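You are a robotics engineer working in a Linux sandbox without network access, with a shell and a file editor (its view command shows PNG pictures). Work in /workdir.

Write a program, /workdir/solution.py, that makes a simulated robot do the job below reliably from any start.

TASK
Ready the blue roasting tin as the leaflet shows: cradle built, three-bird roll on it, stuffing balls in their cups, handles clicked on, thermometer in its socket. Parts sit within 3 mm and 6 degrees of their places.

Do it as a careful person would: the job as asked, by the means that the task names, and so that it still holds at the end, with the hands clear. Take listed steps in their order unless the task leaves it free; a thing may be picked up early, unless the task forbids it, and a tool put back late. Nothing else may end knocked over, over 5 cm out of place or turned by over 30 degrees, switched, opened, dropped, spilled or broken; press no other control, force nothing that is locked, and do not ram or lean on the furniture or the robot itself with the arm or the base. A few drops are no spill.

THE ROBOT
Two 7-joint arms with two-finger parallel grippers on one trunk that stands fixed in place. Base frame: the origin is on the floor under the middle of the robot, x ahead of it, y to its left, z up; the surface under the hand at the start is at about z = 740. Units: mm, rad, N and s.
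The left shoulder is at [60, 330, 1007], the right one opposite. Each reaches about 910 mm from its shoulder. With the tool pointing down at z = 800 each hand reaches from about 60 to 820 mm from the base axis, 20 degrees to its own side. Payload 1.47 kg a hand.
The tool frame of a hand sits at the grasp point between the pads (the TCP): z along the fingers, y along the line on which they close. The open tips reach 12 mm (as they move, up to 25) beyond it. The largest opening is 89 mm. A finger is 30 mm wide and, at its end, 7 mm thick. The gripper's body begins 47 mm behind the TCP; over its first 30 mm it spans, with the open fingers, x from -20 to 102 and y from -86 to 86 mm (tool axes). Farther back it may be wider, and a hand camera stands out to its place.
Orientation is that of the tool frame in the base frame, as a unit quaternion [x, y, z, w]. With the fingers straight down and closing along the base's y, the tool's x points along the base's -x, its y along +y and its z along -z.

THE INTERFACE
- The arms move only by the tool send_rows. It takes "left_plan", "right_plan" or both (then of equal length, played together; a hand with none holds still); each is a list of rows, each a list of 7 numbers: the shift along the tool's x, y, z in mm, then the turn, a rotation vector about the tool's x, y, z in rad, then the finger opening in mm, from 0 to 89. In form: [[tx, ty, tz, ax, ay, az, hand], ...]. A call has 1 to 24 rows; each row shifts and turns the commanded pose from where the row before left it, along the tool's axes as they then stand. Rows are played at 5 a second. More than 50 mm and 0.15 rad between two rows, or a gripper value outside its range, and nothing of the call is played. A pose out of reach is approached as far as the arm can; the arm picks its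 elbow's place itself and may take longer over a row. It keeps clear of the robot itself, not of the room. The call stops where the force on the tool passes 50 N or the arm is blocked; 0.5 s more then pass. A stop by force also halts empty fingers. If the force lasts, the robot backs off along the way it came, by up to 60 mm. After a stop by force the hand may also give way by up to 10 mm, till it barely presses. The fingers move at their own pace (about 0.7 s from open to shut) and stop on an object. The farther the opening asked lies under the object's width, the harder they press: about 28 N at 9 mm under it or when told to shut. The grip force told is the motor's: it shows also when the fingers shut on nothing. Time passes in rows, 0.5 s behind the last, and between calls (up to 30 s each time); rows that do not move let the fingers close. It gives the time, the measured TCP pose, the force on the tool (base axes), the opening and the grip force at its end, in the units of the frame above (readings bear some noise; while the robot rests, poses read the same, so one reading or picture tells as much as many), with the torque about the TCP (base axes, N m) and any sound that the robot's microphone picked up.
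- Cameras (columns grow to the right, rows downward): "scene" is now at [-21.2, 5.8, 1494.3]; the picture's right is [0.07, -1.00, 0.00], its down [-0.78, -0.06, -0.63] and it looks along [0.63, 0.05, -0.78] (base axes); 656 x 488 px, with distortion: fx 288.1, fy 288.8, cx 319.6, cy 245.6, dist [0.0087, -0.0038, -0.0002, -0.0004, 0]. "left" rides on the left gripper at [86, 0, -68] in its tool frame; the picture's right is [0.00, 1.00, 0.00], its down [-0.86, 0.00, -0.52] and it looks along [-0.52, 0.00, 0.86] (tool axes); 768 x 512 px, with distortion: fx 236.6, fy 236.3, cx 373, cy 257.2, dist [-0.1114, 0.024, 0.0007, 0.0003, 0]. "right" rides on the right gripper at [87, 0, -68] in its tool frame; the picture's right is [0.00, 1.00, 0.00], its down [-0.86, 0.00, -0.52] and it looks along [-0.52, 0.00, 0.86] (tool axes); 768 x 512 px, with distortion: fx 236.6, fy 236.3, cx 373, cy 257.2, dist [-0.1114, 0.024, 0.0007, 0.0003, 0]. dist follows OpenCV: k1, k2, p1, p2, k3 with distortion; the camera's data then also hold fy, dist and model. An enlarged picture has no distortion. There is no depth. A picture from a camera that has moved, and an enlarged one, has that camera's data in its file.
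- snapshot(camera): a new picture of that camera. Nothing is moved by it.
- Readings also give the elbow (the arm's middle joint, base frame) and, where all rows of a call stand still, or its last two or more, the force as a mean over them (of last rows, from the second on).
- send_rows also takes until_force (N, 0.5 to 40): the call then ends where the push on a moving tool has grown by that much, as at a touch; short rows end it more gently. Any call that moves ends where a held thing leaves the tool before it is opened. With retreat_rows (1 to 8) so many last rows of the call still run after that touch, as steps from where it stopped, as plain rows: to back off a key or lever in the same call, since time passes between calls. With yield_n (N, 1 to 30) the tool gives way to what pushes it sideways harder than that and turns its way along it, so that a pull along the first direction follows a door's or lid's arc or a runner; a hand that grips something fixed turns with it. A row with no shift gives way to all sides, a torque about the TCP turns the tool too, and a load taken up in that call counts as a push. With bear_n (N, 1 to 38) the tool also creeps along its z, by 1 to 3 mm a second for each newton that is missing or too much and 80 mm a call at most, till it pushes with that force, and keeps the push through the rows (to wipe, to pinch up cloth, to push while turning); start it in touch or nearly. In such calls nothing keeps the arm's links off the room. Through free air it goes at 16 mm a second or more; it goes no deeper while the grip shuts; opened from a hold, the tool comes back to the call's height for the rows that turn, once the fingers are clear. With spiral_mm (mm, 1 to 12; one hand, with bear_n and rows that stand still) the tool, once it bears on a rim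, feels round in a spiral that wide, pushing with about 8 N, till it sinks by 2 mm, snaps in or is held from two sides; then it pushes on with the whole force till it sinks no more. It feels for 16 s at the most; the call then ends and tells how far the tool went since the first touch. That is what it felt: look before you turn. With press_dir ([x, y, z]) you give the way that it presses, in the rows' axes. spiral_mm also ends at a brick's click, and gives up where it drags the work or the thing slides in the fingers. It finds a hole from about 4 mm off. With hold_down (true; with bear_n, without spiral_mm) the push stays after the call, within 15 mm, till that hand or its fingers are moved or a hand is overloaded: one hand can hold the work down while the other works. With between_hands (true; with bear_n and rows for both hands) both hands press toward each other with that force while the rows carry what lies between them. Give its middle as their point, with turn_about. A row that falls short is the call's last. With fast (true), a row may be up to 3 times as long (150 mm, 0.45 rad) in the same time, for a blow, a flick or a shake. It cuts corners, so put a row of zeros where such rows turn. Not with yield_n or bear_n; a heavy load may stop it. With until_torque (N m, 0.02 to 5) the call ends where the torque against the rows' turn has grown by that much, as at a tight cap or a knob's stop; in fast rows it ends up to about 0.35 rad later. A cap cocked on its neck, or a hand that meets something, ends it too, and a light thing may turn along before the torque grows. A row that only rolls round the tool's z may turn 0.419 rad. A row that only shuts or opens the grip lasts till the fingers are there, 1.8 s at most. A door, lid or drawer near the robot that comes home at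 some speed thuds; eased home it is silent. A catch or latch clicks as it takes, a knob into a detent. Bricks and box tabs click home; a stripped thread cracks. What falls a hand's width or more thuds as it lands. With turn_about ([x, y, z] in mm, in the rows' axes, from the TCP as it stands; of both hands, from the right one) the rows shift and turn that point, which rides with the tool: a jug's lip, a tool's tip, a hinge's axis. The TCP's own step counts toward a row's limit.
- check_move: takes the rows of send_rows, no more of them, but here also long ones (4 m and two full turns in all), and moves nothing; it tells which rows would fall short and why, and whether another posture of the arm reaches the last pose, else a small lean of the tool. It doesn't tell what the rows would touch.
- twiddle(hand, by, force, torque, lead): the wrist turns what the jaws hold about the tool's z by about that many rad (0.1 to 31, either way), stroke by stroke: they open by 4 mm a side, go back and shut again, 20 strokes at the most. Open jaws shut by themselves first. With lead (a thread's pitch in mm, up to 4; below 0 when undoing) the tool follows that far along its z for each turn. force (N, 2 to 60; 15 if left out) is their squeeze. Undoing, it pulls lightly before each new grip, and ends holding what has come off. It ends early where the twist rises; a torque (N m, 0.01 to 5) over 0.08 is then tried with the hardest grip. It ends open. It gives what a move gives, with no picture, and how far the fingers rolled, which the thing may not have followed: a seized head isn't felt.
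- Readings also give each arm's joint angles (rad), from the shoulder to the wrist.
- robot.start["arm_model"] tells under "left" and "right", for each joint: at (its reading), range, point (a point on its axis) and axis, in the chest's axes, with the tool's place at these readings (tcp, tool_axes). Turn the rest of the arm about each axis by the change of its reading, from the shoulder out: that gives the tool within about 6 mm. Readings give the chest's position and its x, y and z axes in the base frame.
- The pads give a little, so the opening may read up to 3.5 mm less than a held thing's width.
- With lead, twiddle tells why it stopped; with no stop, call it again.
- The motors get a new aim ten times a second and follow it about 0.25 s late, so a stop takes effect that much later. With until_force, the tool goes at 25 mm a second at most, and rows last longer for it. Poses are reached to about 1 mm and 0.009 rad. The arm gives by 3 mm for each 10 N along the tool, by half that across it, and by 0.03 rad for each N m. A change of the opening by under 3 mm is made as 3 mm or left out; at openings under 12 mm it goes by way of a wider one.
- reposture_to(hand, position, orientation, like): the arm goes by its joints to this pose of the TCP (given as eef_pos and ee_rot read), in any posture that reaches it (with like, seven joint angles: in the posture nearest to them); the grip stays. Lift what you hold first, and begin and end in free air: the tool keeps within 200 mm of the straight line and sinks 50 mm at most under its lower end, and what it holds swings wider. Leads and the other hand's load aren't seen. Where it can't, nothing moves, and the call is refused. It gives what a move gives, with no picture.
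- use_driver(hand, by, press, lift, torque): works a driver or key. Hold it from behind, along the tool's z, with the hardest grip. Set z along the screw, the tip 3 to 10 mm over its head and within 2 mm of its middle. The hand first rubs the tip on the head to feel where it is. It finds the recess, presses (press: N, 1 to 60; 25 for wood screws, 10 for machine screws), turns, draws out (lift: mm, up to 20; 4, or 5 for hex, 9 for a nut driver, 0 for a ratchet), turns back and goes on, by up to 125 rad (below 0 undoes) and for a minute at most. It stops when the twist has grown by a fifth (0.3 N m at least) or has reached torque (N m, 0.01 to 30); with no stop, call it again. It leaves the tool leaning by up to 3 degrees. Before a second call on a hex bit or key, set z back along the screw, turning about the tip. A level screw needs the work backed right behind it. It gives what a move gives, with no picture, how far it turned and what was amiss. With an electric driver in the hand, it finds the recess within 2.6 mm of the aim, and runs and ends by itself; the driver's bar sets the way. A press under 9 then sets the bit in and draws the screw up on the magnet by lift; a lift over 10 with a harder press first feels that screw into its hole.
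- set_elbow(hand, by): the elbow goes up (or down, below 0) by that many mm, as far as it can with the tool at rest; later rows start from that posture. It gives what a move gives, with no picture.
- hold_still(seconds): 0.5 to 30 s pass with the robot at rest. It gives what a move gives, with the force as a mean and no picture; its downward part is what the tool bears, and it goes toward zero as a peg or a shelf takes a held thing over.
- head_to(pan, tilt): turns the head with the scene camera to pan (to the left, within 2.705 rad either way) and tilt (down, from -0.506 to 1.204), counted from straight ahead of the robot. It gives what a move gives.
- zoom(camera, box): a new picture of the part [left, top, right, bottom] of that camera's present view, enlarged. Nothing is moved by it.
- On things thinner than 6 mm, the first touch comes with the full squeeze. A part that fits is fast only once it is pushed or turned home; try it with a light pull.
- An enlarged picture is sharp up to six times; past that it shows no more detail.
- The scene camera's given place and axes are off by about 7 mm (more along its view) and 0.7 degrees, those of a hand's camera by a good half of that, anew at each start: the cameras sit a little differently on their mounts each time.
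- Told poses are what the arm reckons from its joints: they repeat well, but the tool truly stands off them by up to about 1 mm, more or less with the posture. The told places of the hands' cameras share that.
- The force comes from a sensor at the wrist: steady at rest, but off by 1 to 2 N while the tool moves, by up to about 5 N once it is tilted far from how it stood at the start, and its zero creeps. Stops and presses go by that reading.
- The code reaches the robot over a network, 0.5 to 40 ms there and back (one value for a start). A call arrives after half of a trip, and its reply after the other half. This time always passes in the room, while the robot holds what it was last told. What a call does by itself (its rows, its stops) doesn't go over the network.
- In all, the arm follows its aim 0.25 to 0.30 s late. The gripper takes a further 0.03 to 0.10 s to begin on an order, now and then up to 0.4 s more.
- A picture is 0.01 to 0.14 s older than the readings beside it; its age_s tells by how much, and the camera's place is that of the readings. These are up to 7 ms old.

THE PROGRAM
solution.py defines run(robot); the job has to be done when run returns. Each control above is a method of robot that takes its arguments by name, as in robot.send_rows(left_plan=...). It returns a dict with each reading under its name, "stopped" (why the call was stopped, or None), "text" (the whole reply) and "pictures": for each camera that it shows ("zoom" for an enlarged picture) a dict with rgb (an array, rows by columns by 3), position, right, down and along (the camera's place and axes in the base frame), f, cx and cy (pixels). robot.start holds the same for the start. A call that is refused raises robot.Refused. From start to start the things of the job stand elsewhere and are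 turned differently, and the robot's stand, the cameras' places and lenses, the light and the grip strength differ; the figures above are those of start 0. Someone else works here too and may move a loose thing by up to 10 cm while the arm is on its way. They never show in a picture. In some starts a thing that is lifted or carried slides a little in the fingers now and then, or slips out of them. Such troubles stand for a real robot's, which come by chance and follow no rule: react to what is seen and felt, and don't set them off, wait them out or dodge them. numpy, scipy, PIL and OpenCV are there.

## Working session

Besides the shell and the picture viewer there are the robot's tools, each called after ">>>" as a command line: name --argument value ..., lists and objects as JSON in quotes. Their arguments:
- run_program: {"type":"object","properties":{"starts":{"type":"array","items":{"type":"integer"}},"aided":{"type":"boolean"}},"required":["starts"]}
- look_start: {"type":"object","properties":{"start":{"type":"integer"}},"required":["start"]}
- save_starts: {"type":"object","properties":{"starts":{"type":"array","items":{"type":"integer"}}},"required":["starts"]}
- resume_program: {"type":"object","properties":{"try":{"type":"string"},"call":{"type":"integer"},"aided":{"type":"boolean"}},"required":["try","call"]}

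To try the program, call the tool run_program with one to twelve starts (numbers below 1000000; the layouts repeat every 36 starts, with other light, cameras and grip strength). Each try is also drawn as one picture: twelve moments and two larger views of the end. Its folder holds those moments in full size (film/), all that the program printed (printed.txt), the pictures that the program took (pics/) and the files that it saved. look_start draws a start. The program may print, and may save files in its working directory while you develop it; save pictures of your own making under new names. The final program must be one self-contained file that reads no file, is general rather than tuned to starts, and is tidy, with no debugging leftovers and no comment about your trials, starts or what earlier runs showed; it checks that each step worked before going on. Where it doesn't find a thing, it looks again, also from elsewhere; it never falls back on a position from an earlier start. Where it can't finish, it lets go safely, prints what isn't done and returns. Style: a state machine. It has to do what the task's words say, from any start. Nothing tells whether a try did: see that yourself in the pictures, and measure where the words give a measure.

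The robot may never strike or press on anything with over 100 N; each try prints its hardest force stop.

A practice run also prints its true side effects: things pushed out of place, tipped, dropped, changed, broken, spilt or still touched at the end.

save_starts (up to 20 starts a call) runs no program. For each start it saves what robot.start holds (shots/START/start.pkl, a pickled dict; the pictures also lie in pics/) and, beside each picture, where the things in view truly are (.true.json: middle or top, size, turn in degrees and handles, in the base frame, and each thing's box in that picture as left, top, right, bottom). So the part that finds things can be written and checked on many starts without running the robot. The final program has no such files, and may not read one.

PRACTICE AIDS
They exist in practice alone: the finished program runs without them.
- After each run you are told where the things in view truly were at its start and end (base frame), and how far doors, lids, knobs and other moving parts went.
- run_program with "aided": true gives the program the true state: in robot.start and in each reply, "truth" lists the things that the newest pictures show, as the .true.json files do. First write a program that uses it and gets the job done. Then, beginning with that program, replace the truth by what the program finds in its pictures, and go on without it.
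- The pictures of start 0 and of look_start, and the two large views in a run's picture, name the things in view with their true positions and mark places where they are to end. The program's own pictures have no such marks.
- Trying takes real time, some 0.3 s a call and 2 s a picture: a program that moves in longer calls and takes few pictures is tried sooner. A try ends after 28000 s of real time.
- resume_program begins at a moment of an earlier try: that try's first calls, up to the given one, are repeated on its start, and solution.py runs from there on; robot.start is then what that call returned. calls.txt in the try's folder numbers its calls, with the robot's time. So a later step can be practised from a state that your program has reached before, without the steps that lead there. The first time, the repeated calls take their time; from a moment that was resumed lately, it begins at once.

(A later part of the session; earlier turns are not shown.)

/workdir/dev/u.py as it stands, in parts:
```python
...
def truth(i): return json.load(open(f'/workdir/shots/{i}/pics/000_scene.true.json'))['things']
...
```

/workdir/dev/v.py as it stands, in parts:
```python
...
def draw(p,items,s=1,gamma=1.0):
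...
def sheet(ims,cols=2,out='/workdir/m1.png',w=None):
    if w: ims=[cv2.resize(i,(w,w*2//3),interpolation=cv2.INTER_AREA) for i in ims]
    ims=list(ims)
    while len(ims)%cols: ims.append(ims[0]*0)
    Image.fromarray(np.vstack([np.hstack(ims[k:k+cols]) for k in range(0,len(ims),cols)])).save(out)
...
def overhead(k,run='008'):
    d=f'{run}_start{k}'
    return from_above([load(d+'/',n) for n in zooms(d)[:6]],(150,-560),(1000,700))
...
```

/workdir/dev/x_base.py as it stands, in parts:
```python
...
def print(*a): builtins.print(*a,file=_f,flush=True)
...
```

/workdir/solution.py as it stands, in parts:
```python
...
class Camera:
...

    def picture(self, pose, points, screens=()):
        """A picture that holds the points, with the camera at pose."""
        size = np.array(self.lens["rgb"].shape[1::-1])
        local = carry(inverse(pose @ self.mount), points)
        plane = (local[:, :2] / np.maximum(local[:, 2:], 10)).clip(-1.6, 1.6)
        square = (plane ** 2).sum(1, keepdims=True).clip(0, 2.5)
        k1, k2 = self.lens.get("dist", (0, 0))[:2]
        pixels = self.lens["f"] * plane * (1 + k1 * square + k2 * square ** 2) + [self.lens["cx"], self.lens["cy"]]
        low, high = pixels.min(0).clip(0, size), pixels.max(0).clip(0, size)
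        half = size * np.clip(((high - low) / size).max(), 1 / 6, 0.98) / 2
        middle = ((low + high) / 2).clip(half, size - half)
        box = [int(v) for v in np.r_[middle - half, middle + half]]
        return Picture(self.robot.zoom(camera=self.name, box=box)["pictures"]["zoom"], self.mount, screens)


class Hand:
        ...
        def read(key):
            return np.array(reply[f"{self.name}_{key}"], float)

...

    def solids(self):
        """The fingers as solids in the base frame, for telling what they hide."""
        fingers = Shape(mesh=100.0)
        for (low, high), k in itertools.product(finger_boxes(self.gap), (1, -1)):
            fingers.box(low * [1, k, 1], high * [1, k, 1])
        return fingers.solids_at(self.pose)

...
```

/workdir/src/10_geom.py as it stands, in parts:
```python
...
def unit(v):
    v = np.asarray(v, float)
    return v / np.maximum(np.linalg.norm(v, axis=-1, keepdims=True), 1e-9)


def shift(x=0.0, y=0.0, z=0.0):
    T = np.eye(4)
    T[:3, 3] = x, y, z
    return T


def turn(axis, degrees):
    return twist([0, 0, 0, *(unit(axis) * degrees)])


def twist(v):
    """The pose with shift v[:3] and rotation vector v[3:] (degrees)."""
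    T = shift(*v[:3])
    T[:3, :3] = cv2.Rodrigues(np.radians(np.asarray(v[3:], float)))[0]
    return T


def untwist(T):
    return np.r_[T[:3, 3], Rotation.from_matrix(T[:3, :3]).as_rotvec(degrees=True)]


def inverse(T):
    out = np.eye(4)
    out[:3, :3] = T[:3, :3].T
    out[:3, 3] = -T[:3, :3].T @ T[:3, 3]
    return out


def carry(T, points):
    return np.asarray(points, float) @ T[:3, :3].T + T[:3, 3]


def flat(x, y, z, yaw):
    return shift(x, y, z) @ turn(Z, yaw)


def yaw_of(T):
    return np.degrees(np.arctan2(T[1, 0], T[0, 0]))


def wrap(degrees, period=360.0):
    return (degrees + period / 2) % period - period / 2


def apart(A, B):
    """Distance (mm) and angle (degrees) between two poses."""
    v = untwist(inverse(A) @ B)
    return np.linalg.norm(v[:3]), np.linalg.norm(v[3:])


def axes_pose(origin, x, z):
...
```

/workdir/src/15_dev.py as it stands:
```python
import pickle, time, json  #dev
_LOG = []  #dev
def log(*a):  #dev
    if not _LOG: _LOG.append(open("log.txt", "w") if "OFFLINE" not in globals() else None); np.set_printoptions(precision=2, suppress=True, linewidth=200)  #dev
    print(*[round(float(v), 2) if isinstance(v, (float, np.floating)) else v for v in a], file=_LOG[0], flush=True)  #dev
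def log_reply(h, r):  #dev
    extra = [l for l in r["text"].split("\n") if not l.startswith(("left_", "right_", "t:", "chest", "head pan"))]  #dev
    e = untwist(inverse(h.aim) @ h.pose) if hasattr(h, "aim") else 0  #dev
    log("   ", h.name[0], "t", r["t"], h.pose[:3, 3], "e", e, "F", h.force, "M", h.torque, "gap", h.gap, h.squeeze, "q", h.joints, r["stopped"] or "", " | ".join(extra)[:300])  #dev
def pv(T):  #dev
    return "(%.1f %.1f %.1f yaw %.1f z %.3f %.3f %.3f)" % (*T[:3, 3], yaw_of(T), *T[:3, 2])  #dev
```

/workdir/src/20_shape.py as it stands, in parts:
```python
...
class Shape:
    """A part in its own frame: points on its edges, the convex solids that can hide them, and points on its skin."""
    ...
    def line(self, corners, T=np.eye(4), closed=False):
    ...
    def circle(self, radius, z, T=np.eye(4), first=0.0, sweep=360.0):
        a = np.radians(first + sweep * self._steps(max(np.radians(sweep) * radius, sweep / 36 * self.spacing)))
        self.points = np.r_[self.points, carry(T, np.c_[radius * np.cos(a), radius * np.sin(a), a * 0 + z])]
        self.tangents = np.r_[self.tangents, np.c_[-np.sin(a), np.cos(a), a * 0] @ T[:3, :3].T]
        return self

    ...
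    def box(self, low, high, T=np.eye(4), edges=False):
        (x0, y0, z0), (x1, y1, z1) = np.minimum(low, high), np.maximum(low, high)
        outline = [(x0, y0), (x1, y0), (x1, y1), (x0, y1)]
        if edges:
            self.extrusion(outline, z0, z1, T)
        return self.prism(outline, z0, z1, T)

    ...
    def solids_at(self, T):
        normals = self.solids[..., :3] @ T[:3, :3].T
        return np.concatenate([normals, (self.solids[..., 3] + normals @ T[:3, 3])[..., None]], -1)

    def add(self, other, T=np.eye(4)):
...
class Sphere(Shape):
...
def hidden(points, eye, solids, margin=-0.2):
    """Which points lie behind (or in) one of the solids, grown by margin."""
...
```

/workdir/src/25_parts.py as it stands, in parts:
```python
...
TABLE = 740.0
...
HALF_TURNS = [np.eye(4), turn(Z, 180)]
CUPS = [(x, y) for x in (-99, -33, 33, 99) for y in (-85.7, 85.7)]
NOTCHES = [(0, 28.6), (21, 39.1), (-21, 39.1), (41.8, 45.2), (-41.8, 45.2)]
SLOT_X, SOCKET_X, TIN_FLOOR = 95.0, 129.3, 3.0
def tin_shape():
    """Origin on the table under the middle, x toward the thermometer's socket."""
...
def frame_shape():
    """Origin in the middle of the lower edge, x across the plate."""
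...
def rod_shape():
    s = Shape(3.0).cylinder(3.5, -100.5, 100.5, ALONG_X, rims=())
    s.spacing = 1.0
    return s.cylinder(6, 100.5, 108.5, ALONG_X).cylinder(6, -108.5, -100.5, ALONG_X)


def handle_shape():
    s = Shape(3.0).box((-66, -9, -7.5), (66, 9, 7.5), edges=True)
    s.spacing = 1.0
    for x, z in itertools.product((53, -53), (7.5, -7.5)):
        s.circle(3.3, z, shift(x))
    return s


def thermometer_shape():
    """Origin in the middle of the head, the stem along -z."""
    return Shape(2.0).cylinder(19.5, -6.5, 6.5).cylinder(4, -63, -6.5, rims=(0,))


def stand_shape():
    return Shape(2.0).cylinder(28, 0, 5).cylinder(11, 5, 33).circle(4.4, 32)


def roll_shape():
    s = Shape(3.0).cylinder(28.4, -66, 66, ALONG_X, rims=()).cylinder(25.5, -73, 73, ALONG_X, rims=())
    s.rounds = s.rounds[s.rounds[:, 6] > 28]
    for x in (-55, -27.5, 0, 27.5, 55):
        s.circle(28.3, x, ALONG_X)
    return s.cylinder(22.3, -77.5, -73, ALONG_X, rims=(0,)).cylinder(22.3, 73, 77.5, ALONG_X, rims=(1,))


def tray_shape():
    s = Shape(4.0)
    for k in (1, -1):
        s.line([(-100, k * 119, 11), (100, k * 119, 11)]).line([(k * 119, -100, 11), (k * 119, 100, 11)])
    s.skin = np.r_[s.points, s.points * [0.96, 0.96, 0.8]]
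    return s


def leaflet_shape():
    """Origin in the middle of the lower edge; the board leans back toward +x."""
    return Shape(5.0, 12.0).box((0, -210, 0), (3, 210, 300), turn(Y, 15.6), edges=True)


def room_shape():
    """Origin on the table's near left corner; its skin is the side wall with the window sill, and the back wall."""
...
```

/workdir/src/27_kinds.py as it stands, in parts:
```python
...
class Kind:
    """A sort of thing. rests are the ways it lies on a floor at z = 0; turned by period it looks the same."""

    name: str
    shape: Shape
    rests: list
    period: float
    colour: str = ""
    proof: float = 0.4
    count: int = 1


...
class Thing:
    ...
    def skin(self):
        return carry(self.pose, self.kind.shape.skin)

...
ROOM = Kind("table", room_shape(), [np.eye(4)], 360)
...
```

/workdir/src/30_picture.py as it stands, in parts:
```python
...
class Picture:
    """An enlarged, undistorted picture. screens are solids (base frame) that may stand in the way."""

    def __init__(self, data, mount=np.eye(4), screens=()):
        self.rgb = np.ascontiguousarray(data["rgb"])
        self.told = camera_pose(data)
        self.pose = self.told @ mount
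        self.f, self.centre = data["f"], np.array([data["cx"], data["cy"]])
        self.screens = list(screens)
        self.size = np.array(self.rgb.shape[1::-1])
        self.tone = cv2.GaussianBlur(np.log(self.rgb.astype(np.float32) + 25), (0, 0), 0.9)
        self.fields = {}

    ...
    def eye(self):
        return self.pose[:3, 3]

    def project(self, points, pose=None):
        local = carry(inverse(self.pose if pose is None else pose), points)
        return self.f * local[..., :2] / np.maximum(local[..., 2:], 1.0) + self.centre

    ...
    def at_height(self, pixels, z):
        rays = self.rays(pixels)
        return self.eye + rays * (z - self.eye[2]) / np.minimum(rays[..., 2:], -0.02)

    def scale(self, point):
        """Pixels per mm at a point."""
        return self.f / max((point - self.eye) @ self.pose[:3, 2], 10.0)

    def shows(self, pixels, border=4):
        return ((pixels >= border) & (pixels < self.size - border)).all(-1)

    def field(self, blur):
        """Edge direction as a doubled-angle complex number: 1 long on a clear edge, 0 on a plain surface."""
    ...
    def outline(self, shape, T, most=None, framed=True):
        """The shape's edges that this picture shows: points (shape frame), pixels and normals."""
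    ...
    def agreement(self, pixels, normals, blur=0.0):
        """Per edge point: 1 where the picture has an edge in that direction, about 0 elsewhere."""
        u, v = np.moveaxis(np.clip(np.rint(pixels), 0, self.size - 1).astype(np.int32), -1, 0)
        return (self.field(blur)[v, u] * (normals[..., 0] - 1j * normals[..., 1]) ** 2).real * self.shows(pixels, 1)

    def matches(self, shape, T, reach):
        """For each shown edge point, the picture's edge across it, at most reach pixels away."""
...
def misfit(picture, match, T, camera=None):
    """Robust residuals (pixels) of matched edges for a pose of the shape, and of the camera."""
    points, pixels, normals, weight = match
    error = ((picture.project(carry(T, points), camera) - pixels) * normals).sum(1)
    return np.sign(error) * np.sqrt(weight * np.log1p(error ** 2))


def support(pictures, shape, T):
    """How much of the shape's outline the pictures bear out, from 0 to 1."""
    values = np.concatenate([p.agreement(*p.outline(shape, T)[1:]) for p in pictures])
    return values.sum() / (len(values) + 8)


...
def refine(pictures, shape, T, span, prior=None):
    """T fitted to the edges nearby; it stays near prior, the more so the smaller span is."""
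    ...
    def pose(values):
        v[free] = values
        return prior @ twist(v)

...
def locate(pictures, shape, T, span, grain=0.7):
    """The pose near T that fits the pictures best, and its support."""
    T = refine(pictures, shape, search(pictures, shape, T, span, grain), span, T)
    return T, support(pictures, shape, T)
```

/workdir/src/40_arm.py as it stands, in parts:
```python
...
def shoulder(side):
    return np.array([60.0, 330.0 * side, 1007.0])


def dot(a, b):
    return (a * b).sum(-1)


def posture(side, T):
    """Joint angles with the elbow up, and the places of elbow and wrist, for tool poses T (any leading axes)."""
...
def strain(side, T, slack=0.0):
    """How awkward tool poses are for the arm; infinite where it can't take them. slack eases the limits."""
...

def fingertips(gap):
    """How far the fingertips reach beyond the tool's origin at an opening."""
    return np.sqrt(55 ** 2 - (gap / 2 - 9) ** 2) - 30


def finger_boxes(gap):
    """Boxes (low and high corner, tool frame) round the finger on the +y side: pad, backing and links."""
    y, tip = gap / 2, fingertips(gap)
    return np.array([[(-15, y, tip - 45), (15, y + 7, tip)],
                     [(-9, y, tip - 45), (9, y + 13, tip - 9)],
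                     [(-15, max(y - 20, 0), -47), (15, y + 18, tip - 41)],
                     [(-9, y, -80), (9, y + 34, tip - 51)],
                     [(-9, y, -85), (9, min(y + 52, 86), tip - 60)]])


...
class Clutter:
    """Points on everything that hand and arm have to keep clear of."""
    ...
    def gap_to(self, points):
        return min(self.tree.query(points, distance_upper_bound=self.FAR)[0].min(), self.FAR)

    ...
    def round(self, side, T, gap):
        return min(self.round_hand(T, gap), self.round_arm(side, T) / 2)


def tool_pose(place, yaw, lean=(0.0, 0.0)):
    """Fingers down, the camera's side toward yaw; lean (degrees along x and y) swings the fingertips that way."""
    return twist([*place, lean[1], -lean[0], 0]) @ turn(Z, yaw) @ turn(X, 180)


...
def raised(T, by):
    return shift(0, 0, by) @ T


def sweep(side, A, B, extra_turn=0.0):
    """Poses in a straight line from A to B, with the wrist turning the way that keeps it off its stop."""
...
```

View /workdir/m1.png

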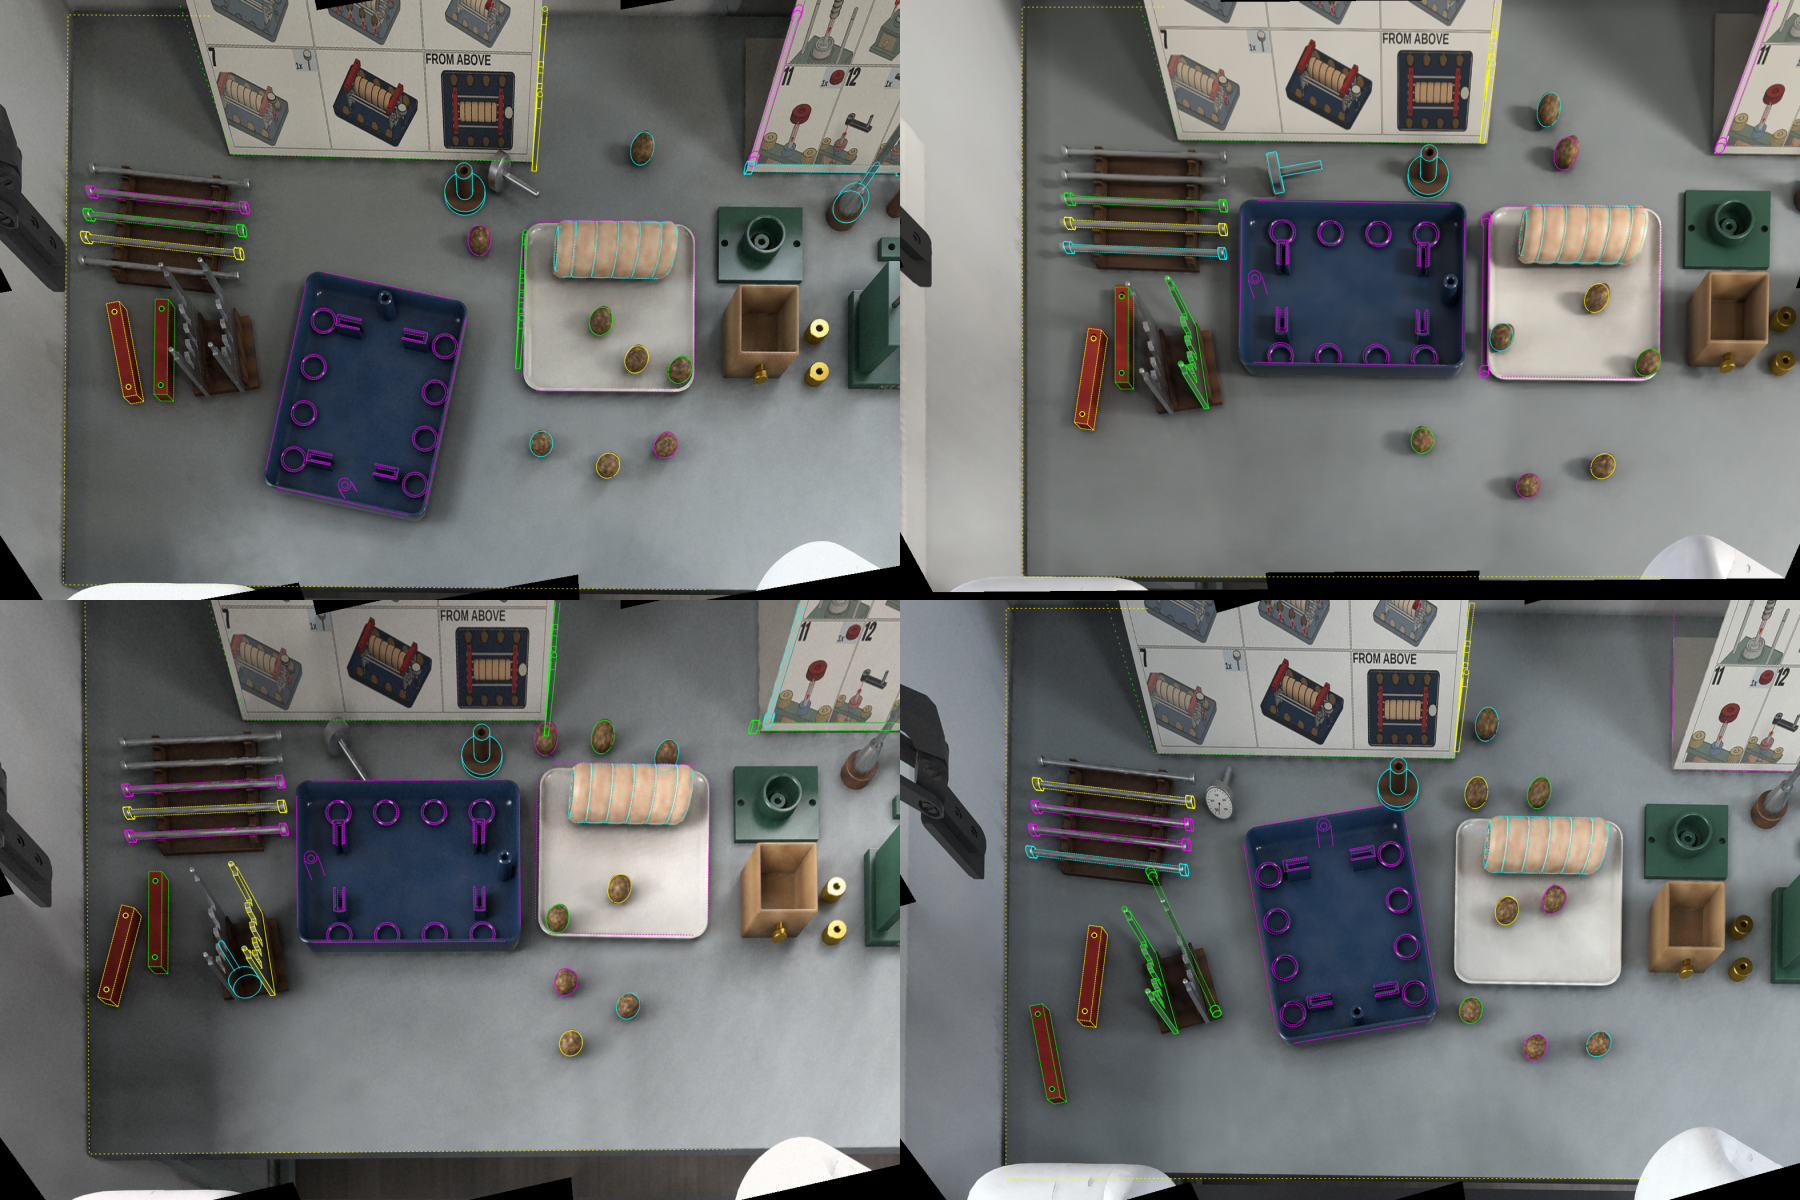

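```bash
cd /workdir; cat > src/35_find.py <<'E'
# ---------------------------------------------------------------- finding things on the table

def morph(mask, operation, size):
    return cv2.morphologyEx(mask.astype(np.uint8), operation, np.ones((size, size), np.uint8)) > 0


class Overview:
    """A picture from above, with colour masks. What has been accounted for is wiped from it."""

    def __init__(self, picture):
        self.picture = picture
        self.free = np.ones(picture.rgb.shape[:2], bool)
        self.wipe(morph(picture.rgb.max(2) == 0, cv2.MORPH_DILATE, 9))
        red, green, blue = np.moveaxis(cv2.GaussianBlur(picture.tone, (0, 0), 1.2), 2, 0)
        tints = np.stack([red - blue, green - (red + blue) / 2, (red + green + blue) / 3])
        plain = self.free & (np.abs(tints[0] - np.median(tints[0][self.free])) < 0.1)
        warm, green, light = tints - np.median(tints[:, plain], axis=1)[:, None, None]
        brown = morph((warm > 0.12) & (green > -0.17) & (green < -0.005) & (light < -0.1), cv2.MORPH_OPEN, 3)
        self.masks = {
            "blue": morph(morph(warm < -0.25, cv2.MORPH_OPEN, 5), cv2.MORPH_CLOSE, 110),
            "white": morph(light > 0.15, cv2.MORPH_CLOSE, 50),
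            "red": morph((green < -0.17) & (warm > 0.35), cv2.MORPH_CLOSE, 9),
            "brown": morph(brown, cv2.MORPH_CLOSE, 9),
            "rack": morph(morph(brown, cv2.MORPH_CLOSE, 35), cv2.MORPH_DILATE, 21),
            "crust": (warm > 0.2) & (green > -0.03) & (green < 0.11) & (light < 0.35),
            "meat": morph((warm > 0.17) & (np.abs(green) < 0.07) & (light > 0.05), cv2.MORPH_CLOSE, 7),
            "tinted": morph((warm > 0.2) | (np.abs(green) > 0.07), cv2.MORPH_OPEN, 5)}

    def wipe(self, mask):
        self.free &= ~mask
        self.picture.fields = {0: self.picture.field(0) * self.free}

    def cover(self, thing):
        mask = np.zeros(self.free.shape, np.uint8)
        cv2.fillConvexPoly(mask, cv2.convexHull(self.picture.project(thing.skin).astype(np.int32)), 1)
        self.wipe(morph(mask, cv2.MORPH_DILATE, 7))

    def sample(self, mask, points):
        pixels = self.picture.project(points)
        u, v = np.moveaxis(np.clip(np.rint(pixels), 0, self.picture.size - 1).astype(np.int32), -1, 0)
        return mask[v, u] & self.picture.shows(pixels, 0)

    def seeds(self, kind, sign):
        """The pixels on which the origin of such a thing could be."""
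        if sign == "edges":
            return morph(morph(np.abs(self.picture.field(1)) > 0.3, cv2.MORPH_OPEN, 2), cv2.MORPH_DILATE, 35)
        breadth = np.median(np.ptp(kind.shape.skin, axis=0)) if sign == kind.colour else 0
        return morph(self.masks[sign] & self.free, cv2.MORPH_ERODE, int(breadth * 0.4) + 1)

    def leads(self, kind, sign, rests, low, high):
        """Rough poses between low and high at which the picture looks like this kind of thing, the best first."""
        picture, shape, seeds = self.picture, kind.shape, self.seeds(kind, sign)
        middle, size = shape.skin.mean(0), np.ptp(shape.skin, axis=0).max()
        step = max(3.0, size / 55)
        yaws = np.linspace(0, kind.period, int(np.radians(kind.period) * size / 3 / step) + 1, endpoint=False)
        grid = np.stack(np.meshgrid(np.arange(low[0], high[0], step), np.arange(low[1], high[1], step), [TABLE]), -1)
        grid, leads = grid.reshape(-1, 3), []
        for rest in rests:
            origins = grid[self.sample(seeds, grid + rest[:3, 3])]
            tiles = np.floor((origins[:, :2] - low) / 260) @ [100, 1]
            for tile, yaw in itertools.product(np.unique(tiles), yaws):
                spots = origins[tiles == tile]
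                T = flat(*spots.mean(0), yaw) @ rest
                offsets = (spots - spots.mean(0))[:, None]
                points, _, normals = picture.outline(shape, T, 70, framed=False)
                scores = picture.agreement(picture.project(carry(T, points) + offsets), normals,
                                           0.4 * step * picture.scale(spots[0])).sum(1) / max(len(points), 1)
                if kind.colour:
                    inner = carry(T, 0.85 * shape.skin[::len(shape.skin) // 30] + 0.15 * middle)
                    scores *= self.sample(self.masks[kind.colour], inner + offsets).mean(1)
                for _ in range(kind.count + 1):
                    k = scores.argmax()
                    leads.append((scores[k], shift(*offsets[k, 0]) @ T))
                    scores[np.linalg.norm(offsets[:, 0] - offsets[k, 0], axis=1) < 14] = -1
        return [T for score, T in sorted(leads, key=lambda lead: -lead[0]) if score > 0.25 * kind.proof]

    def hunt(self, kind, low, high, count=1, others=()):
        """Up to count things of a kind, clear of each other and of the others. The usual ways to lie come first."""
        things = []
        for sign, rests in kind.rests.items():
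            tried, wanted = {}, count - len(things)
            for T in self.leads(kind, sign, rests, np.array(low), np.array(high)) if wanted else ():
                if len(tried) < 2 * wanted + 3 and not any(overlap(Thing(kind, T), other)
                                                           for other in (*tried, *things, *others)):
                    T, proof = locate([self.picture], kind.shape, T, level_span(T, 5, 5 * bool(kind.period)), 1.0)
                    tried[Thing(kind, T)] = proof
            log(kind.name, sign, [round(float(v), 2) for v in tried.values()])  #dev
            for thing in sorted(tried, key=tried.get, reverse=True):
                if len(things) < count and tried[thing] > kind.proof and not any(overlap(thing, t) for t in things):
                    things.append(thing)
        return things


def level_span(T, slide, spin, rise=0.0, tilt=0.0):
    """A span for locate: slide and spin on the floor, rise and tilt off it."""
    span = np.repeat([slide, tilt], 3).astype(float)
    upward = np.abs(T[2, :3]).argmax()
    span[upward], span[3 + upward] = rise, spin
    return span


def overlap(a, b):
    """Whether two things would take up the same room."""
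    if np.linalg.norm(a.pose[:3, 3] - b.pose[:3, 3]) > 300:
        return False
    return (cKDTree(b.skin).query(a.skin[::3], distance_upper_bound=6)[0] < 6).mean() > 0.08


E
python3 - <<'E'
p='/workdir/src/27_kinds.py'; s=open(p).read()
i=s.index('ROOM = ')
s=s[:i]+'''ROOM = Kind("table", room_shape(), {}, 360)
LEAFLET = Kind("leaflet", leaflet_shape(), {}, 360)
TIN = Kind("tin", tin_shape(), {"blue": [np.eye(4)]}, 180, "blue")
TRAY = Kind("tray", tray_shape(), {"white": [np.eye(4)]}, 90, "white")
STAND = Kind("stand", stand_shape(), {"brown": [np.eye(4)]}, 0, "brown", 0.5)
FRAME = Kind("frame", frame_shape(), {"rack": [shift(0, 0, 8)]}, 180, proof=0.33, count=2)
ROD = Kind("rod", rod_shape(), {"rack": [shift(0, 0, 19.5)], "edges": [shift(0, 0, 6)]}, 180, proof=0.27, count=5)
ROLL = Kind("roll", roll_shape(), {"meat": [shift(0, 0, 28.3)]}, 180, "meat")
BALL = Kind("ball", Sphere(15.5), {"crust": [shift(0, 0, 15.3)]}, 0, "crust", 0.45, count=8)
HANDLE = Kind("handle", handle_shape(), {"red": [shift(0, 0, 7.5)]}, 180, "red", count=2)
THERMOMETER = Kind("thermometer", thermometer_shape(),
                   {"edges": [shift(0, 0, 19.4) @ turn(Y, 90), shift(0, 0, 20.5) @ turn(Y, 74.7)]}, 360, proof=0.2)


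'''
s=s.replace("    rests: list\n","    rests: dict\n")
open(p,'w').write(s)
E
cat > /tmp/t.py <<'E'
import sys; sys.path.insert(0,'/workdir/dev')
from v import *
import u
ims=[]
for k in map(int,sys.argv[1:]):
    t0=time.time(); p=overhead(k); o=Overview(p); items=[]; print('==',k); ts=[]
    T,s=locate([p],ROOM.shape,flat(230,590,740,0),[110,130,0,0,0,0],1.5); T=refine([p],ROOM.shape,T,[5,5,0,0,0,1.5]); room=Thing(ROOM,T)
    T2,s2=locate([p],LEAFLET.shape,T@shift(608,-430),[50,50,0,0,5,2],1.5); leaf=Thing(LEAFLET,T2); items.append(leaf)
    print(untwist(inverse(T)@T2),round(s2,2))
    lo,hi=(T[0,3]+10,T[1,3]-930),(T[0,3]+760,T[1,3]-10)
    for kinds in ((TIN,ROLL,BALL,HANDLE,TRAY,STAND),(FRAME,),(ROD,),(THERMOMETER,)):
        if kinds[0] is THERMOMETER: o.wipe(morph(o.masks['tinted']|o.masks['brown'],cv2.MORPH_DILATE,9))
        for kind in kinds:
            t1=time.time(); f=o.hunt(kind,lo,hi,kind.count); ts.append(round(time.time()-t1,1)); items+=f
        for th in items: o.cover(th)
    print(ts,round(time.time()-t0,1))
    im=draw(p,[(t.kind.shape,t.pose) for t in items]); ims.append(im[150:750,:900])
sheet(ims,3,w=600)
E
rm -f m1.png; python3 /tmp/t.py 0 1 3 4 5 6 7 9 10 | grep -v "^tin\|^roll\|^handle\|^tray\|^stand\|^ball"
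```

```text
== 0
[ 596.31 -422.45    0.      0.      1.1    -0.54] 0.84
frame rack [0.62, 0.53, 0.22, 0.15, 0.16, 0.12, 0.11]
rod rack [0.5, 0.52, 0.52, 0.51, 0.36, 0.24, 0.22, 0.17, 0.18, 0.15, 0.16, 0.08]
rod edges []
thermometer edges [0.49, 0.26, 0.25, 0.23, 0.24]
[1.5, 0.7, 0.1, 0.4, 1.2, 0.0, 2.4, 1.9, 12.0] 21.5
== 1
[ 607.8  -442.17    0.      0.      3.6    -1.03] 0.81
frame rack [0.58, 0.56, 0.2, 0.18, 0.33, 0.12, 0.16]
rod rack [0.52, 0.51, 0.54, 0.35, 0.42, 0.24, 0.18, 0.14, 0.18, 0.15, 0.1, 0.09, 0.07]
rod edges []
thermometer edges [0.34, 0.26, 0.19, 0.21, 0.18]
[2.0, 0.5, 0.1, 0.4, 1.1, 0.0, 2.7, 2.0, 12.5] 22.3
== 3
[ 608.58 -426.38    0.     -0.      2.29    0.24] 0.82
frame rack [0.65, 0.61, 0.32, 0.24, 0.23, 0.17, 0.2]
rod rack [0.39, 0.39, 0.37, 0.42, 0.34, 0.26, 0.25, 0.22, 0.24, 0.13, 0.11, 0.09, 0.1]
rod edges []
thermometer edges [0.38, 0.27, 0.33, 0.28, 0.25]
[1.9, 0.5, 0.1, 0.4, 0.9, 0.1, 3.0, 2.3, 13.8] 23.9
== 4
[ 616.13 -430.14    0.      0.      1.25   -0.76] 0.83
frame rack [0.44, 0.53, 0.54, 0.22, 0.19, 0.2, 0.14]
rod rack [0.56, 0.53, 0.55, 0.51, 0.43, 0.29, 0.27, 0.2, 0.19, 0.14, 0.15, 0.13, 0.13]
rod edges []
thermometer edges [0.45, 0.35, 0.38, 0.34, 0.29]
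[1.4, 0.4, 0.1, 0.5, 0.4, 0.1, 2.8, 2.0, 17.1] 25.8
== 5
[ 607.2  -419.83    0.      0.      5.51    0.13] 0.83
frame rack [0.63, 0.55, 0.25, 0.14, 0.13, 0.13, 0.06]
rod rack [0.55, 0.51, 0.57, 0.44, 0.44, 0.25, 0.24, 0.21, 0.18, 0.14, 0.15, 0.12]
rod edges []
thermometer edges [0.59, 0.25, 0.24, 0.21, 0.19]
[1.4, 0.5, 0.1, 0.3, 0.5, 0.0, 2.3, 1.7, 12.8] 20.5
== 6
[ 611.23 -434.      0.     -0.      1.49   -0.48] 0.83
frame rack [0.61, 0.57, 0.19, 0.19, 0.11, 0.13, 0.14]
rod rack [0.49, 0.46, 0.48, 0.46, 0.33, 0.19, 0.17, 0.2, 0.14, 0.11, 0.11, 0.1, 0.08]
rod edges []
thermometer edges [0.36, 0.27, 0.23, 0.21, 0.22]
[1.2, 0.5, 0.1, 0.4, 1.3, 0.0, 2.4, 1.8, 11.1] 19.7
== 7
[ 607.01 -416.32    0.     -0.      2.16   -0.13] 0.82
frame rack [0.59, 0.52, 0.32, 0.14, 0.19, 0.18, 0.18]
rod rack [0.55, 0.54, 0.5, 0.41, 0.22, 0.23, 0.21, 0.17, 0.12, 0.08, 0.09]
rod edges [0.5, 0.55, 0.5, 0.38, 0.38]
thermometer edges [0.58, 0.45, 0.29, 0.33, 0.3]
[1.9, 0.5, 0.1, 0.4, 1.7, 0.0, 2.1, 6.6, 12.4] 26.7
== 9
[ 605.04 -448.08    0.      0.      3.29    1.39] 0.87
frame rack [0.44, 0.58, 0.21, 0.3, 0.26, 0.17, 0.17]
rod rack [0.5, 0.51, 0.46, 0.44, 0.38, 0.23, 0.2, 0.19, 0.16, 0.15, 0.14, 0.11, 0.13]
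rod edges []
thermometer edges [0.51, 0.26, 0.25, 0.22, 0.37]
[1.6, 0.4, 0.1, 0.4, 1.2, 0.0, 2.5, 1.9, 14.1] 23.1
== 10
[ 598.43 -417.46    0.     -0.      1.86   -0.98] 0.75
frame rack [0.63, 0.58, 0.13, 0.14, 0.1, 0.09, 0.13]
rod rack [0.49, 0.41, 0.51, 0.46, 0.39, 0.24, 0.21, 0.14, 0.14, 0.12, 0.08, 0.05]
rod edges []
thermometer edges [0.5, 0.26, 0.16, 0.27, 0.31]
[1.5, 0.4, 0.1, 0.4, 0.7, 0.0, 2.4, 1.7, 12.5] 20.5
```

View /workdir/m1.png

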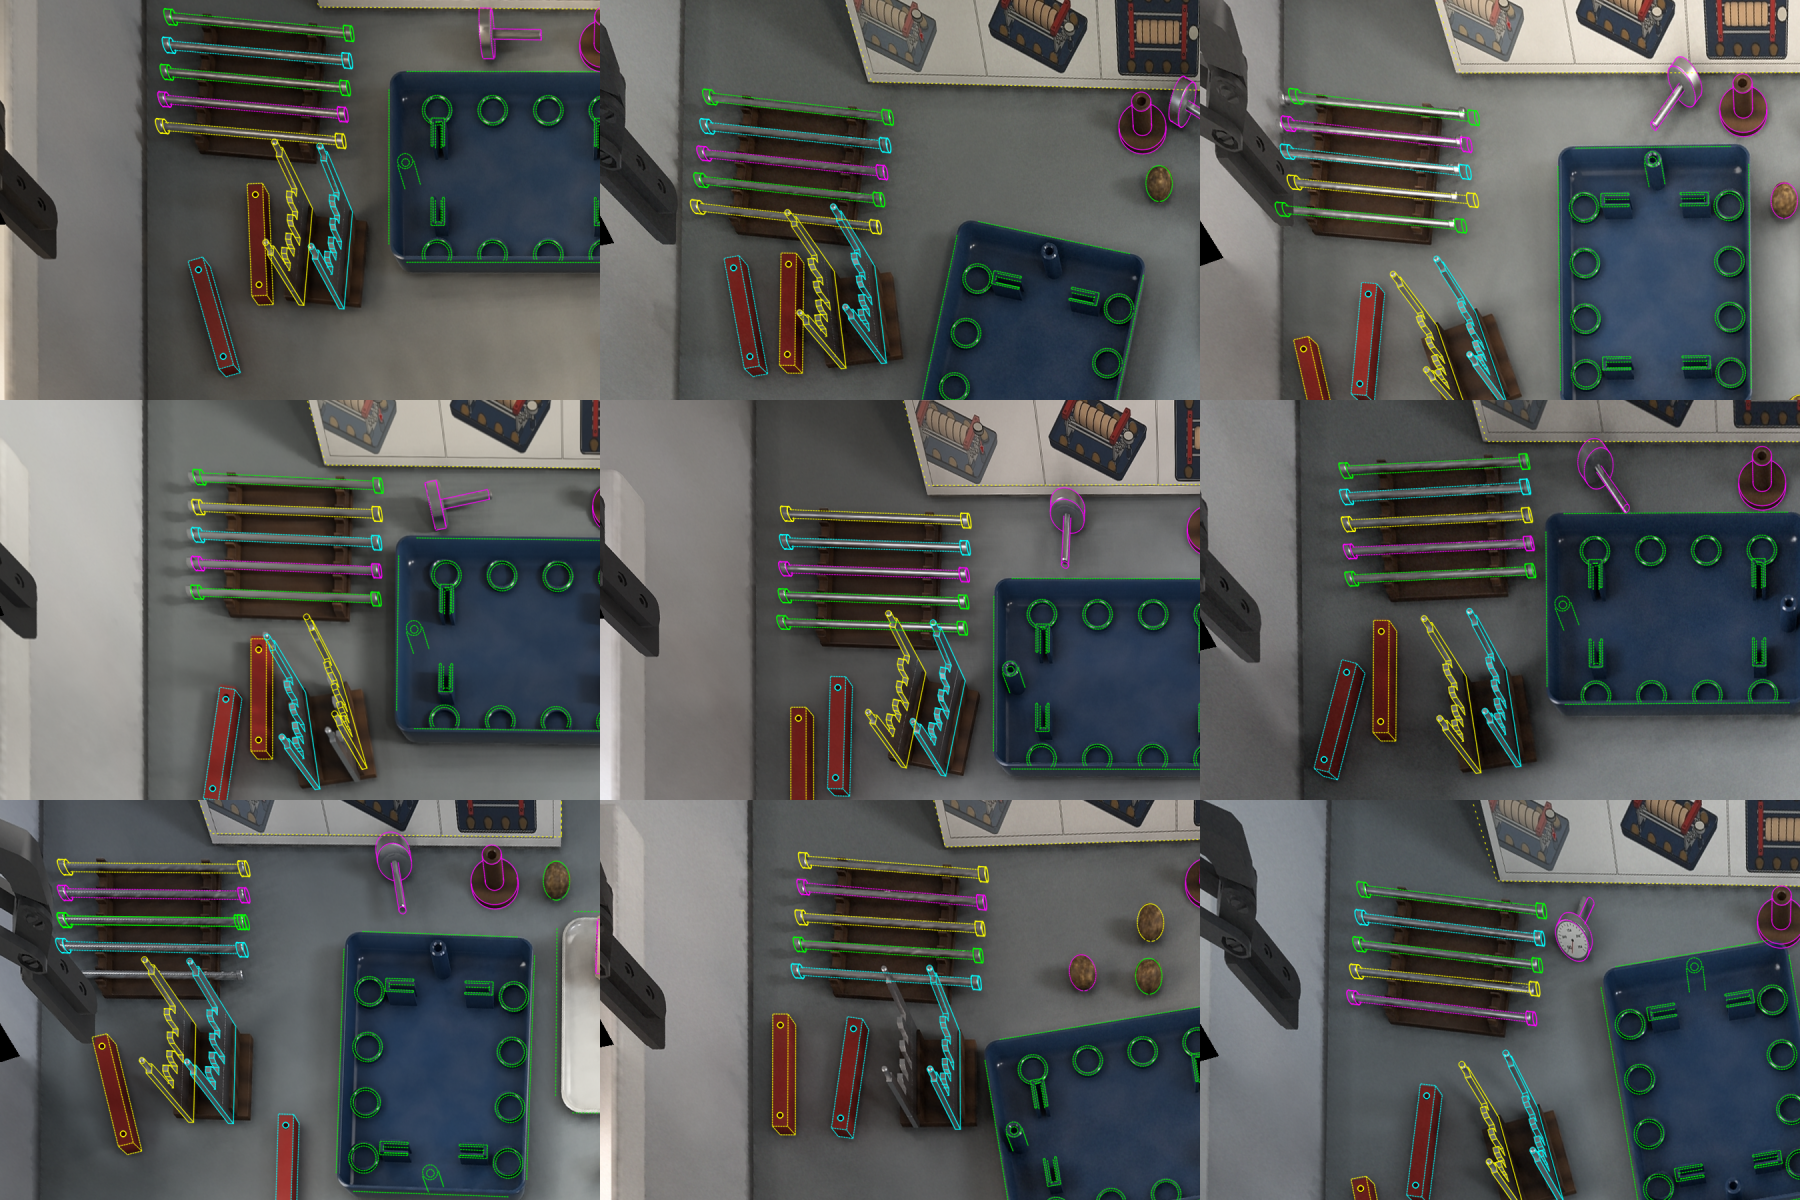

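```bash
cd /workdir; python3 - <<'E'
p='/workdir/src/25_parts.py'; s=open(p).read()
s=s.replace('''    return Shape(5.0, 12.0).box((0, -210, 0), (3, 210, 300), turn(Y, 15.6), edges=True)
''','''    board = Shape(5.0, 12.0).box((0, -210, 0), (1, 210, 305), turn(Y, 17.5), edges=True)
    return board.line([(0, -200, 9), (0, 200, 9)], turn(Y, 17.5))
''')
open(p,'w').write(s)
p='/workdir/src/35_find.py'; s=open(p).read()
s=s.replace('''        if sign == "edges":
            return morph(morph(np.abs(self.picture.field(1)) > 0.3, cv2.MORPH_OPEN, 2), cv2.MORPH_DILATE, 35)
''','''        if sign == "lines":
            return np.abs(self.picture.field(7)) > 0.12
        if sign == "corners":
            mixed = cv2.GaussianBlur(np.abs(self.picture.field(1)), (0, 0), 13) - np.abs(self.picture.field(13))
            return mixed > max(0.05, 1.6 * np.median(mixed[self.free]))
''')
s=s.replace('''                    things.append(thing)
        return things
''','''                    things.append(thing)
            for thing in things:
                self.cover(thing)
        return things

    def lumps(self):
        """Points on whatever coloured things are left: the flat brown racks, and the rest as tall as it may be."""
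        picture = self.picture
        pixels = np.stack(np.meshgrid(*(np.arange(2, n, 5) for n in picture.size)), -1).reshape(-1, 2)
        racks = morph(self.masks["brown"], cv2.MORPH_CLOSE, 35) & self.free
        spots = picture.at_height(pixels, TABLE + 7)
        points = [spots[self.sample(racks, spots)]]
        other = morph(morph(self.masks["tinted"] & self.free & ~self.masks["rack"], cv2.MORPH_OPEN, 9),
                      cv2.MORPH_CLOSE, 15)
        spots = picture.at_height(pixels, TABLE)
        for _ in range(12):
            spots = spots[self.sample(other, spots)] + [0, 0, 6]
            points.append(spots)
        return np.concatenate(points)
''')
s+='''def ball_in(picture, centre):
    """The ray to the middle of the ball near centre, its outline (mm, about the middle) and how sure that is."""
    warmth = cv2.GaussianBlur(picture.tone[..., 0] - picture.tone[..., 2], (0, 0), 0.35 * picture.scale(centre))
    angles = np.radians(np.arange(0, 360, 6))
    spokes, distance = np.c_[np.cos(angles), np.sin(angles)], np.linalg.norm(centre - picture.eye)
    for reach in (12, 6, 3, 3):
        disc = axes_pose(centre, picture.pose[:3, 0], centre - picture.eye)
        radii = np.arange(15.6 - reach - 1, 15.6 + reach + 1, 0.1)
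        points = centre + (spokes @ disc[:3, :2].T)[:, None] * radii[:, None]
        pixels = picture.project(points)
        profile = cv2.remap(warmth, pixels.astype(np.float32), None, cv2.INTER_LINEAR, borderMode=cv2.BORDER_REPLICATE)
        drop = profile[:, :-20] - profile[:, 20:]
        rows, best = np.arange(len(angles)), drop.argmax(1)
        shown = picture.shows(pixels[rows, best + 20]) & ~hidden(points[:, len(radii) // 2], picture.eye,
                                                                 picture.screens, 1.0)
        good = shown & (drop[rows, best] > 0.08)
        if good.sum() < 15:
            return disc[:3, 2], spokes * 15.6, 0.0
        rim = spokes[good] * radii[best[good] + 10, None]
        fit = least_squares(lambda v: np.r_[np.linalg.norm(rim - v[:2], axis=1) - v[2], (v[2] - 15.6) * (reach > 3) * 9],
                            [0, 0, 15.6], loss="cauchy", f_scale=1.5)
        centre = picture.eye + distance * unit(carry(disc, (*fit.x[:2], 0)) - picture.eye)
    close = np.abs(fit.fun[:-1]) < 2.2
    return unit(centre - picture.eye), (rim - fit.x[:2])[close], close.sum() / shown.sum() * (abs(fit.x[2] - 15.6) < 2)


def locate_ball(pictures, T, span):
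    """Like locate, for the lumpy balls: where the rays to their middles meet."""
    weights, sums, proofs = np.diag((0.4 / np.maximum(span[:3], 0.05)) ** 2), np.zeros(3), []
    for picture in pictures:
        ray, _, proof = ball_in(picture, T[:3, 3])
        across = (np.eye(3) - np.outer(ray, ray)) * (proof > BALL.proof)
        weights, sums = weights + across, sums + across @ (picture.eye - T[:3, 3])
        proofs.append(proof)
    return shift(*np.linalg.solve(weights, sums)) @ T, max(proofs)


def calibrate(pictures, poses, prior, slack):
    """The mount of the camera that took these pictures of the tin, and the tin's pose.

    poses are the tin's poses as each picture has it; slack (mm, degrees) is how far the tin may be from prior."""
    v, slack = np.zeros(12), np.r_[5, 5, 5, 0.5, 0.5, 0.5, slack]
    for reach in (1.2, 1.0, 0.7, 0.6):
        found = [(p, p.matches(TIN.shape, T, max(1.5, reach * p.scale(T[:3, 3])))) for p, T in zip(pictures, poses)]
        v = least_squares(lambda v: np.concatenate(
            [misfit(p, m, prior @ twist(v[6:] * slack[6:]), p.told @ twist(v[:6] * slack[:6])) for p, m in found]
            + [2 * v]), v, method="lm", max_nfev=900, ftol=1e-5).x
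        mount, tin = twist(v[:6] * slack[:6]), prior @ twist(v[6:] * slack[6:])
        poses = [tin] * len(pictures)
        for picture in pictures:
            picture.pose = picture.told @ mount
    return mount, tin


'''
open(p,'w').write(s)
E
cat > src/27_kinds.py <<'E'
def fingertips(gap):
    """How far the fingertips reach beyond the tool's origin at an opening."""
    return np.sqrt(55 ** 2 - (gap / 2 - 9) ** 2) - 30


@dataclass(eq=False)
class Kind:
    """A sort of thing.

    rests: the ways it lies on a floor at z = 0, under the sign by which it is then first noticed.
    period: the turn on the floor after which it looks the same. proof: the least support that counts as seen.
    twins: moves that leave it the same. grips: poses of the tool in its frame. rough_grips only serve to shift it."""

    name: str
    shape: Shape
    rests: dict
    period: float
    colour: str = ""
    proof: float = 0.4
    count: int = 1
    width: float = 0.0
    opening: float = 0.0
    pinch: float = 10.0
    twins: list = ()
    grips: list = ()
    rough_grips: list = ()
    spin_axis: int = None
    sidestep: tuple = (0, 45, 0)


@dataclass(eq=False)
class Thing:
    kind: Kind
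    pose: np.ndarray

    @property
    def skin(self):
        return carry(self.pose, self.kind.shape.skin)

    @property
    def solids(self):
        return self.kind.shape.solids_at(self.pose)


def grips(width, depth, pitches=(0,), rolls=(0,), offsets=(0,), at=np.eye(4)):
    """Tool poses from above that close along y, the fingertips depth beyond the point at."""
    return [at @ turn(X, 180) @ turn(Y, pitch) @ turn(X, roll) @ shift(offset, 0, depth - fingertips(width))
            for pitch, roll, offset in itertools.product(pitches, rolls, offsets)]


def spins(axis, angles, flips=(np.eye(4),)):
    return [turn(axis, angle) @ flip for angle in angles for flip in flips]


ROOM = Kind("table", room_shape(), {}, 360)
LEAFLET = Kind("leaflet", leaflet_shape(), {}, 360)
TIN = Kind("tin", tin_shape(), {"blue": [np.eye(4)]}, 180, "blue", 0.3)
TRAY = Kind("tray", tray_shape(), {"white": [np.eye(4)]}, 90, "white")
STAND = Kind("stand", stand_shape(), {"brown": [np.eye(4)]}, 0, "brown", 0.5)
FRAME = Kind("frame", frame_shape(), {"rack": [shift(0, 0, 8)]}, 180, proof=0.36, count=2,
             width=6, opening=20, twins=HALF_TURNS, grips=grips(6, 0, (0, 12, -12), at=flat(0, 0, 19, 90)))
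FRAME_PAIR = Kind("two frames", Shape().add(FRAME.shape, shift(24)).add(FRAME.shape, shift(-24)), FRAME.rests, 180)
ROD = Kind("rod", rod_shape(), {"rack": [shift(0, 0, 19.5)], "lines": [shift(0, 0, 6)]}, 180, proof=0.28, count=5,
           width=7, opening=16, twins=spins(X, range(-30, 31, 5), HALF_TURNS), grips=grips(7, 4, (0, 10, -10)),
           spin_axis=0)
ROLL = Kind("roll", roll_shape(), {"meat": [shift(0, 0, 28.3)]}, 180, "meat", 0.3,
            width=57, opening=72, pinch=3, twins=spins(X, range(-20, 21, 5), HALF_TURNS),
            grips=grips(57, 8, (0, 10, -10, 20, -20)), spin_axis=0)
BALL = Kind("ball", Sphere(15.5), {"crust": [shift(0, 0, 15.3)]}, 0, "crust", 0.45, count=8,
            width=31, opening=42, pinch=2, twins=spins(Z, range(0, 360, 15)),
            grips=grips(31, 5, (0, 5, 10, 15, 22, 30, -10), (0, 10, -10, 20, -20), (0, 5, -5)), sidestep=(-70, 0, 0))
HANDLE = Kind("handle", handle_shape(), {"red": [shift(0, 0, 7.5)]}, 180, "red", count=2,
              width=18, opening=28, twins=HALF_TURNS, grips=grips(18, 0, (0, 10, -10, 20, -20)),
              rough_grips=grips(18, 0, (0, 20, -20), (10, -10, 15, -15, 20, -20)))
THERMOMETER = Kind("thermometer", thermometer_shape(),
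                   {"corners": [shift(0, 0, 19.4) @ turn(Y, 90), shift(0, 0, 20.5) @ turn(Y, 74.7)]}, 360, proof=0.28,
                   width=39, opening=50, twins=spins(Z, range(0, 360, 10)),
                   grips=grips(39, 9, (0,)) + grips(39, 9, (-15, -22, -30, -38, -45), offsets=(7,)),
                   rough_grips=grips(39, 9, (-60, -75, -90, -105, -120)), spin_axis=2)


@dataclass(eq=False)
class Place:
    """Where a part belongs in the tin's frame. It goes in from entry mm above; part is what sits there."""

    kind: Kind
    pose: np.ndarray
    entry: float
    part: Thing = None


def leaflet_steps():
    """The places of all parts, in the leaflet's order. Places in one list may be filled in any order."""
    rods = [Place(ROD, shift(0, y, z), 12) for y, z in NOTCHES]
    return [[Place(FRAME, shift(x, 0, TIN_FLOOR), 20) for x in (SLOT_X, -SLOT_X)],
            rods[:1], rods[1:3], rods[3:],
            [Place(ROLL, shift(0, 0, 63), 3)],
            [Place(BALL, shift(x, y, TIN_FLOOR + 15.3), 3) for x, y in CUPS],
            [Place(HANDLE, shift(x, 0, TIN_FLOOR + 75.2 + 7.5), 12) for x in (SLOT_X, -SLOT_X)],
            [Place(THERMOMETER, shift(SOCKET_X, 0, TIN_FLOOR + 63), 33)]]


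E
python3 - <<'E'
p='/workdir/src/40_arm.py'; s=open(p).read()
i=s.index('def fingertips'); j=s.index('def finger_boxes')
s=s[:i]+s[j:]
open(p,'w').write(s)
E
cat > src/60_world.py <<'E'
# ---------------------------------------------------------------- what is known about the table

class Setback(Exception):
    """A step didn't work out."""


class World:
    def __init__(self):
        self.steps = leaflet_steps()
        self.room = self.leaflet = self.tin = self.tray = self.stand = None
        self.loose, self.mistakes = [], []
        self.lumps = np.zeros((0, 3))

    @property
    def places(self):
        return [place for step in self.steps for place in step]

    @property
    def placed(self):
        return [place.part for place in self.places if place.part]

    def due(self):
        """The empty places of the first step that isn't finished."""
        return next(filter(None, ([place for place in step if not place.part] for step in self.steps)), [])

    def missing(self, kind):
        return kind.count - sum(thing.kind is kind for thing in self.placed + self.loose)

    def things(self, without=None):
        things = self.room, self.leaflet, self.tin, self.tray, self.stand, *self.placed, *self.loose
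        return [thing for thing in things if thing and thing is not without]

    def clutter(self, without=None):
        return Clutter(np.concatenate([self.lumps] + [thing.skin for thing in self.things(without)]))

    def bounds(self):
        """The corners of the part of the table on which the kit may lie."""
        return self.room.pose[:2, 3] + [10, -980], self.room.pose[:2, 3] + [770, -10]

    def floor(self, point):
        for thing, half, height in ((self.tin, (148, 108), TIN_FLOOR), (self.tray, (116, 116), 4.0)):
            if thing and (np.abs(carry(inverse(thing.pose), point)[:2]) < half).all():
                return TABLE + height
        return TABLE

    def move_tin(self, T):
        change = T @ inverse(self.tin.pose)
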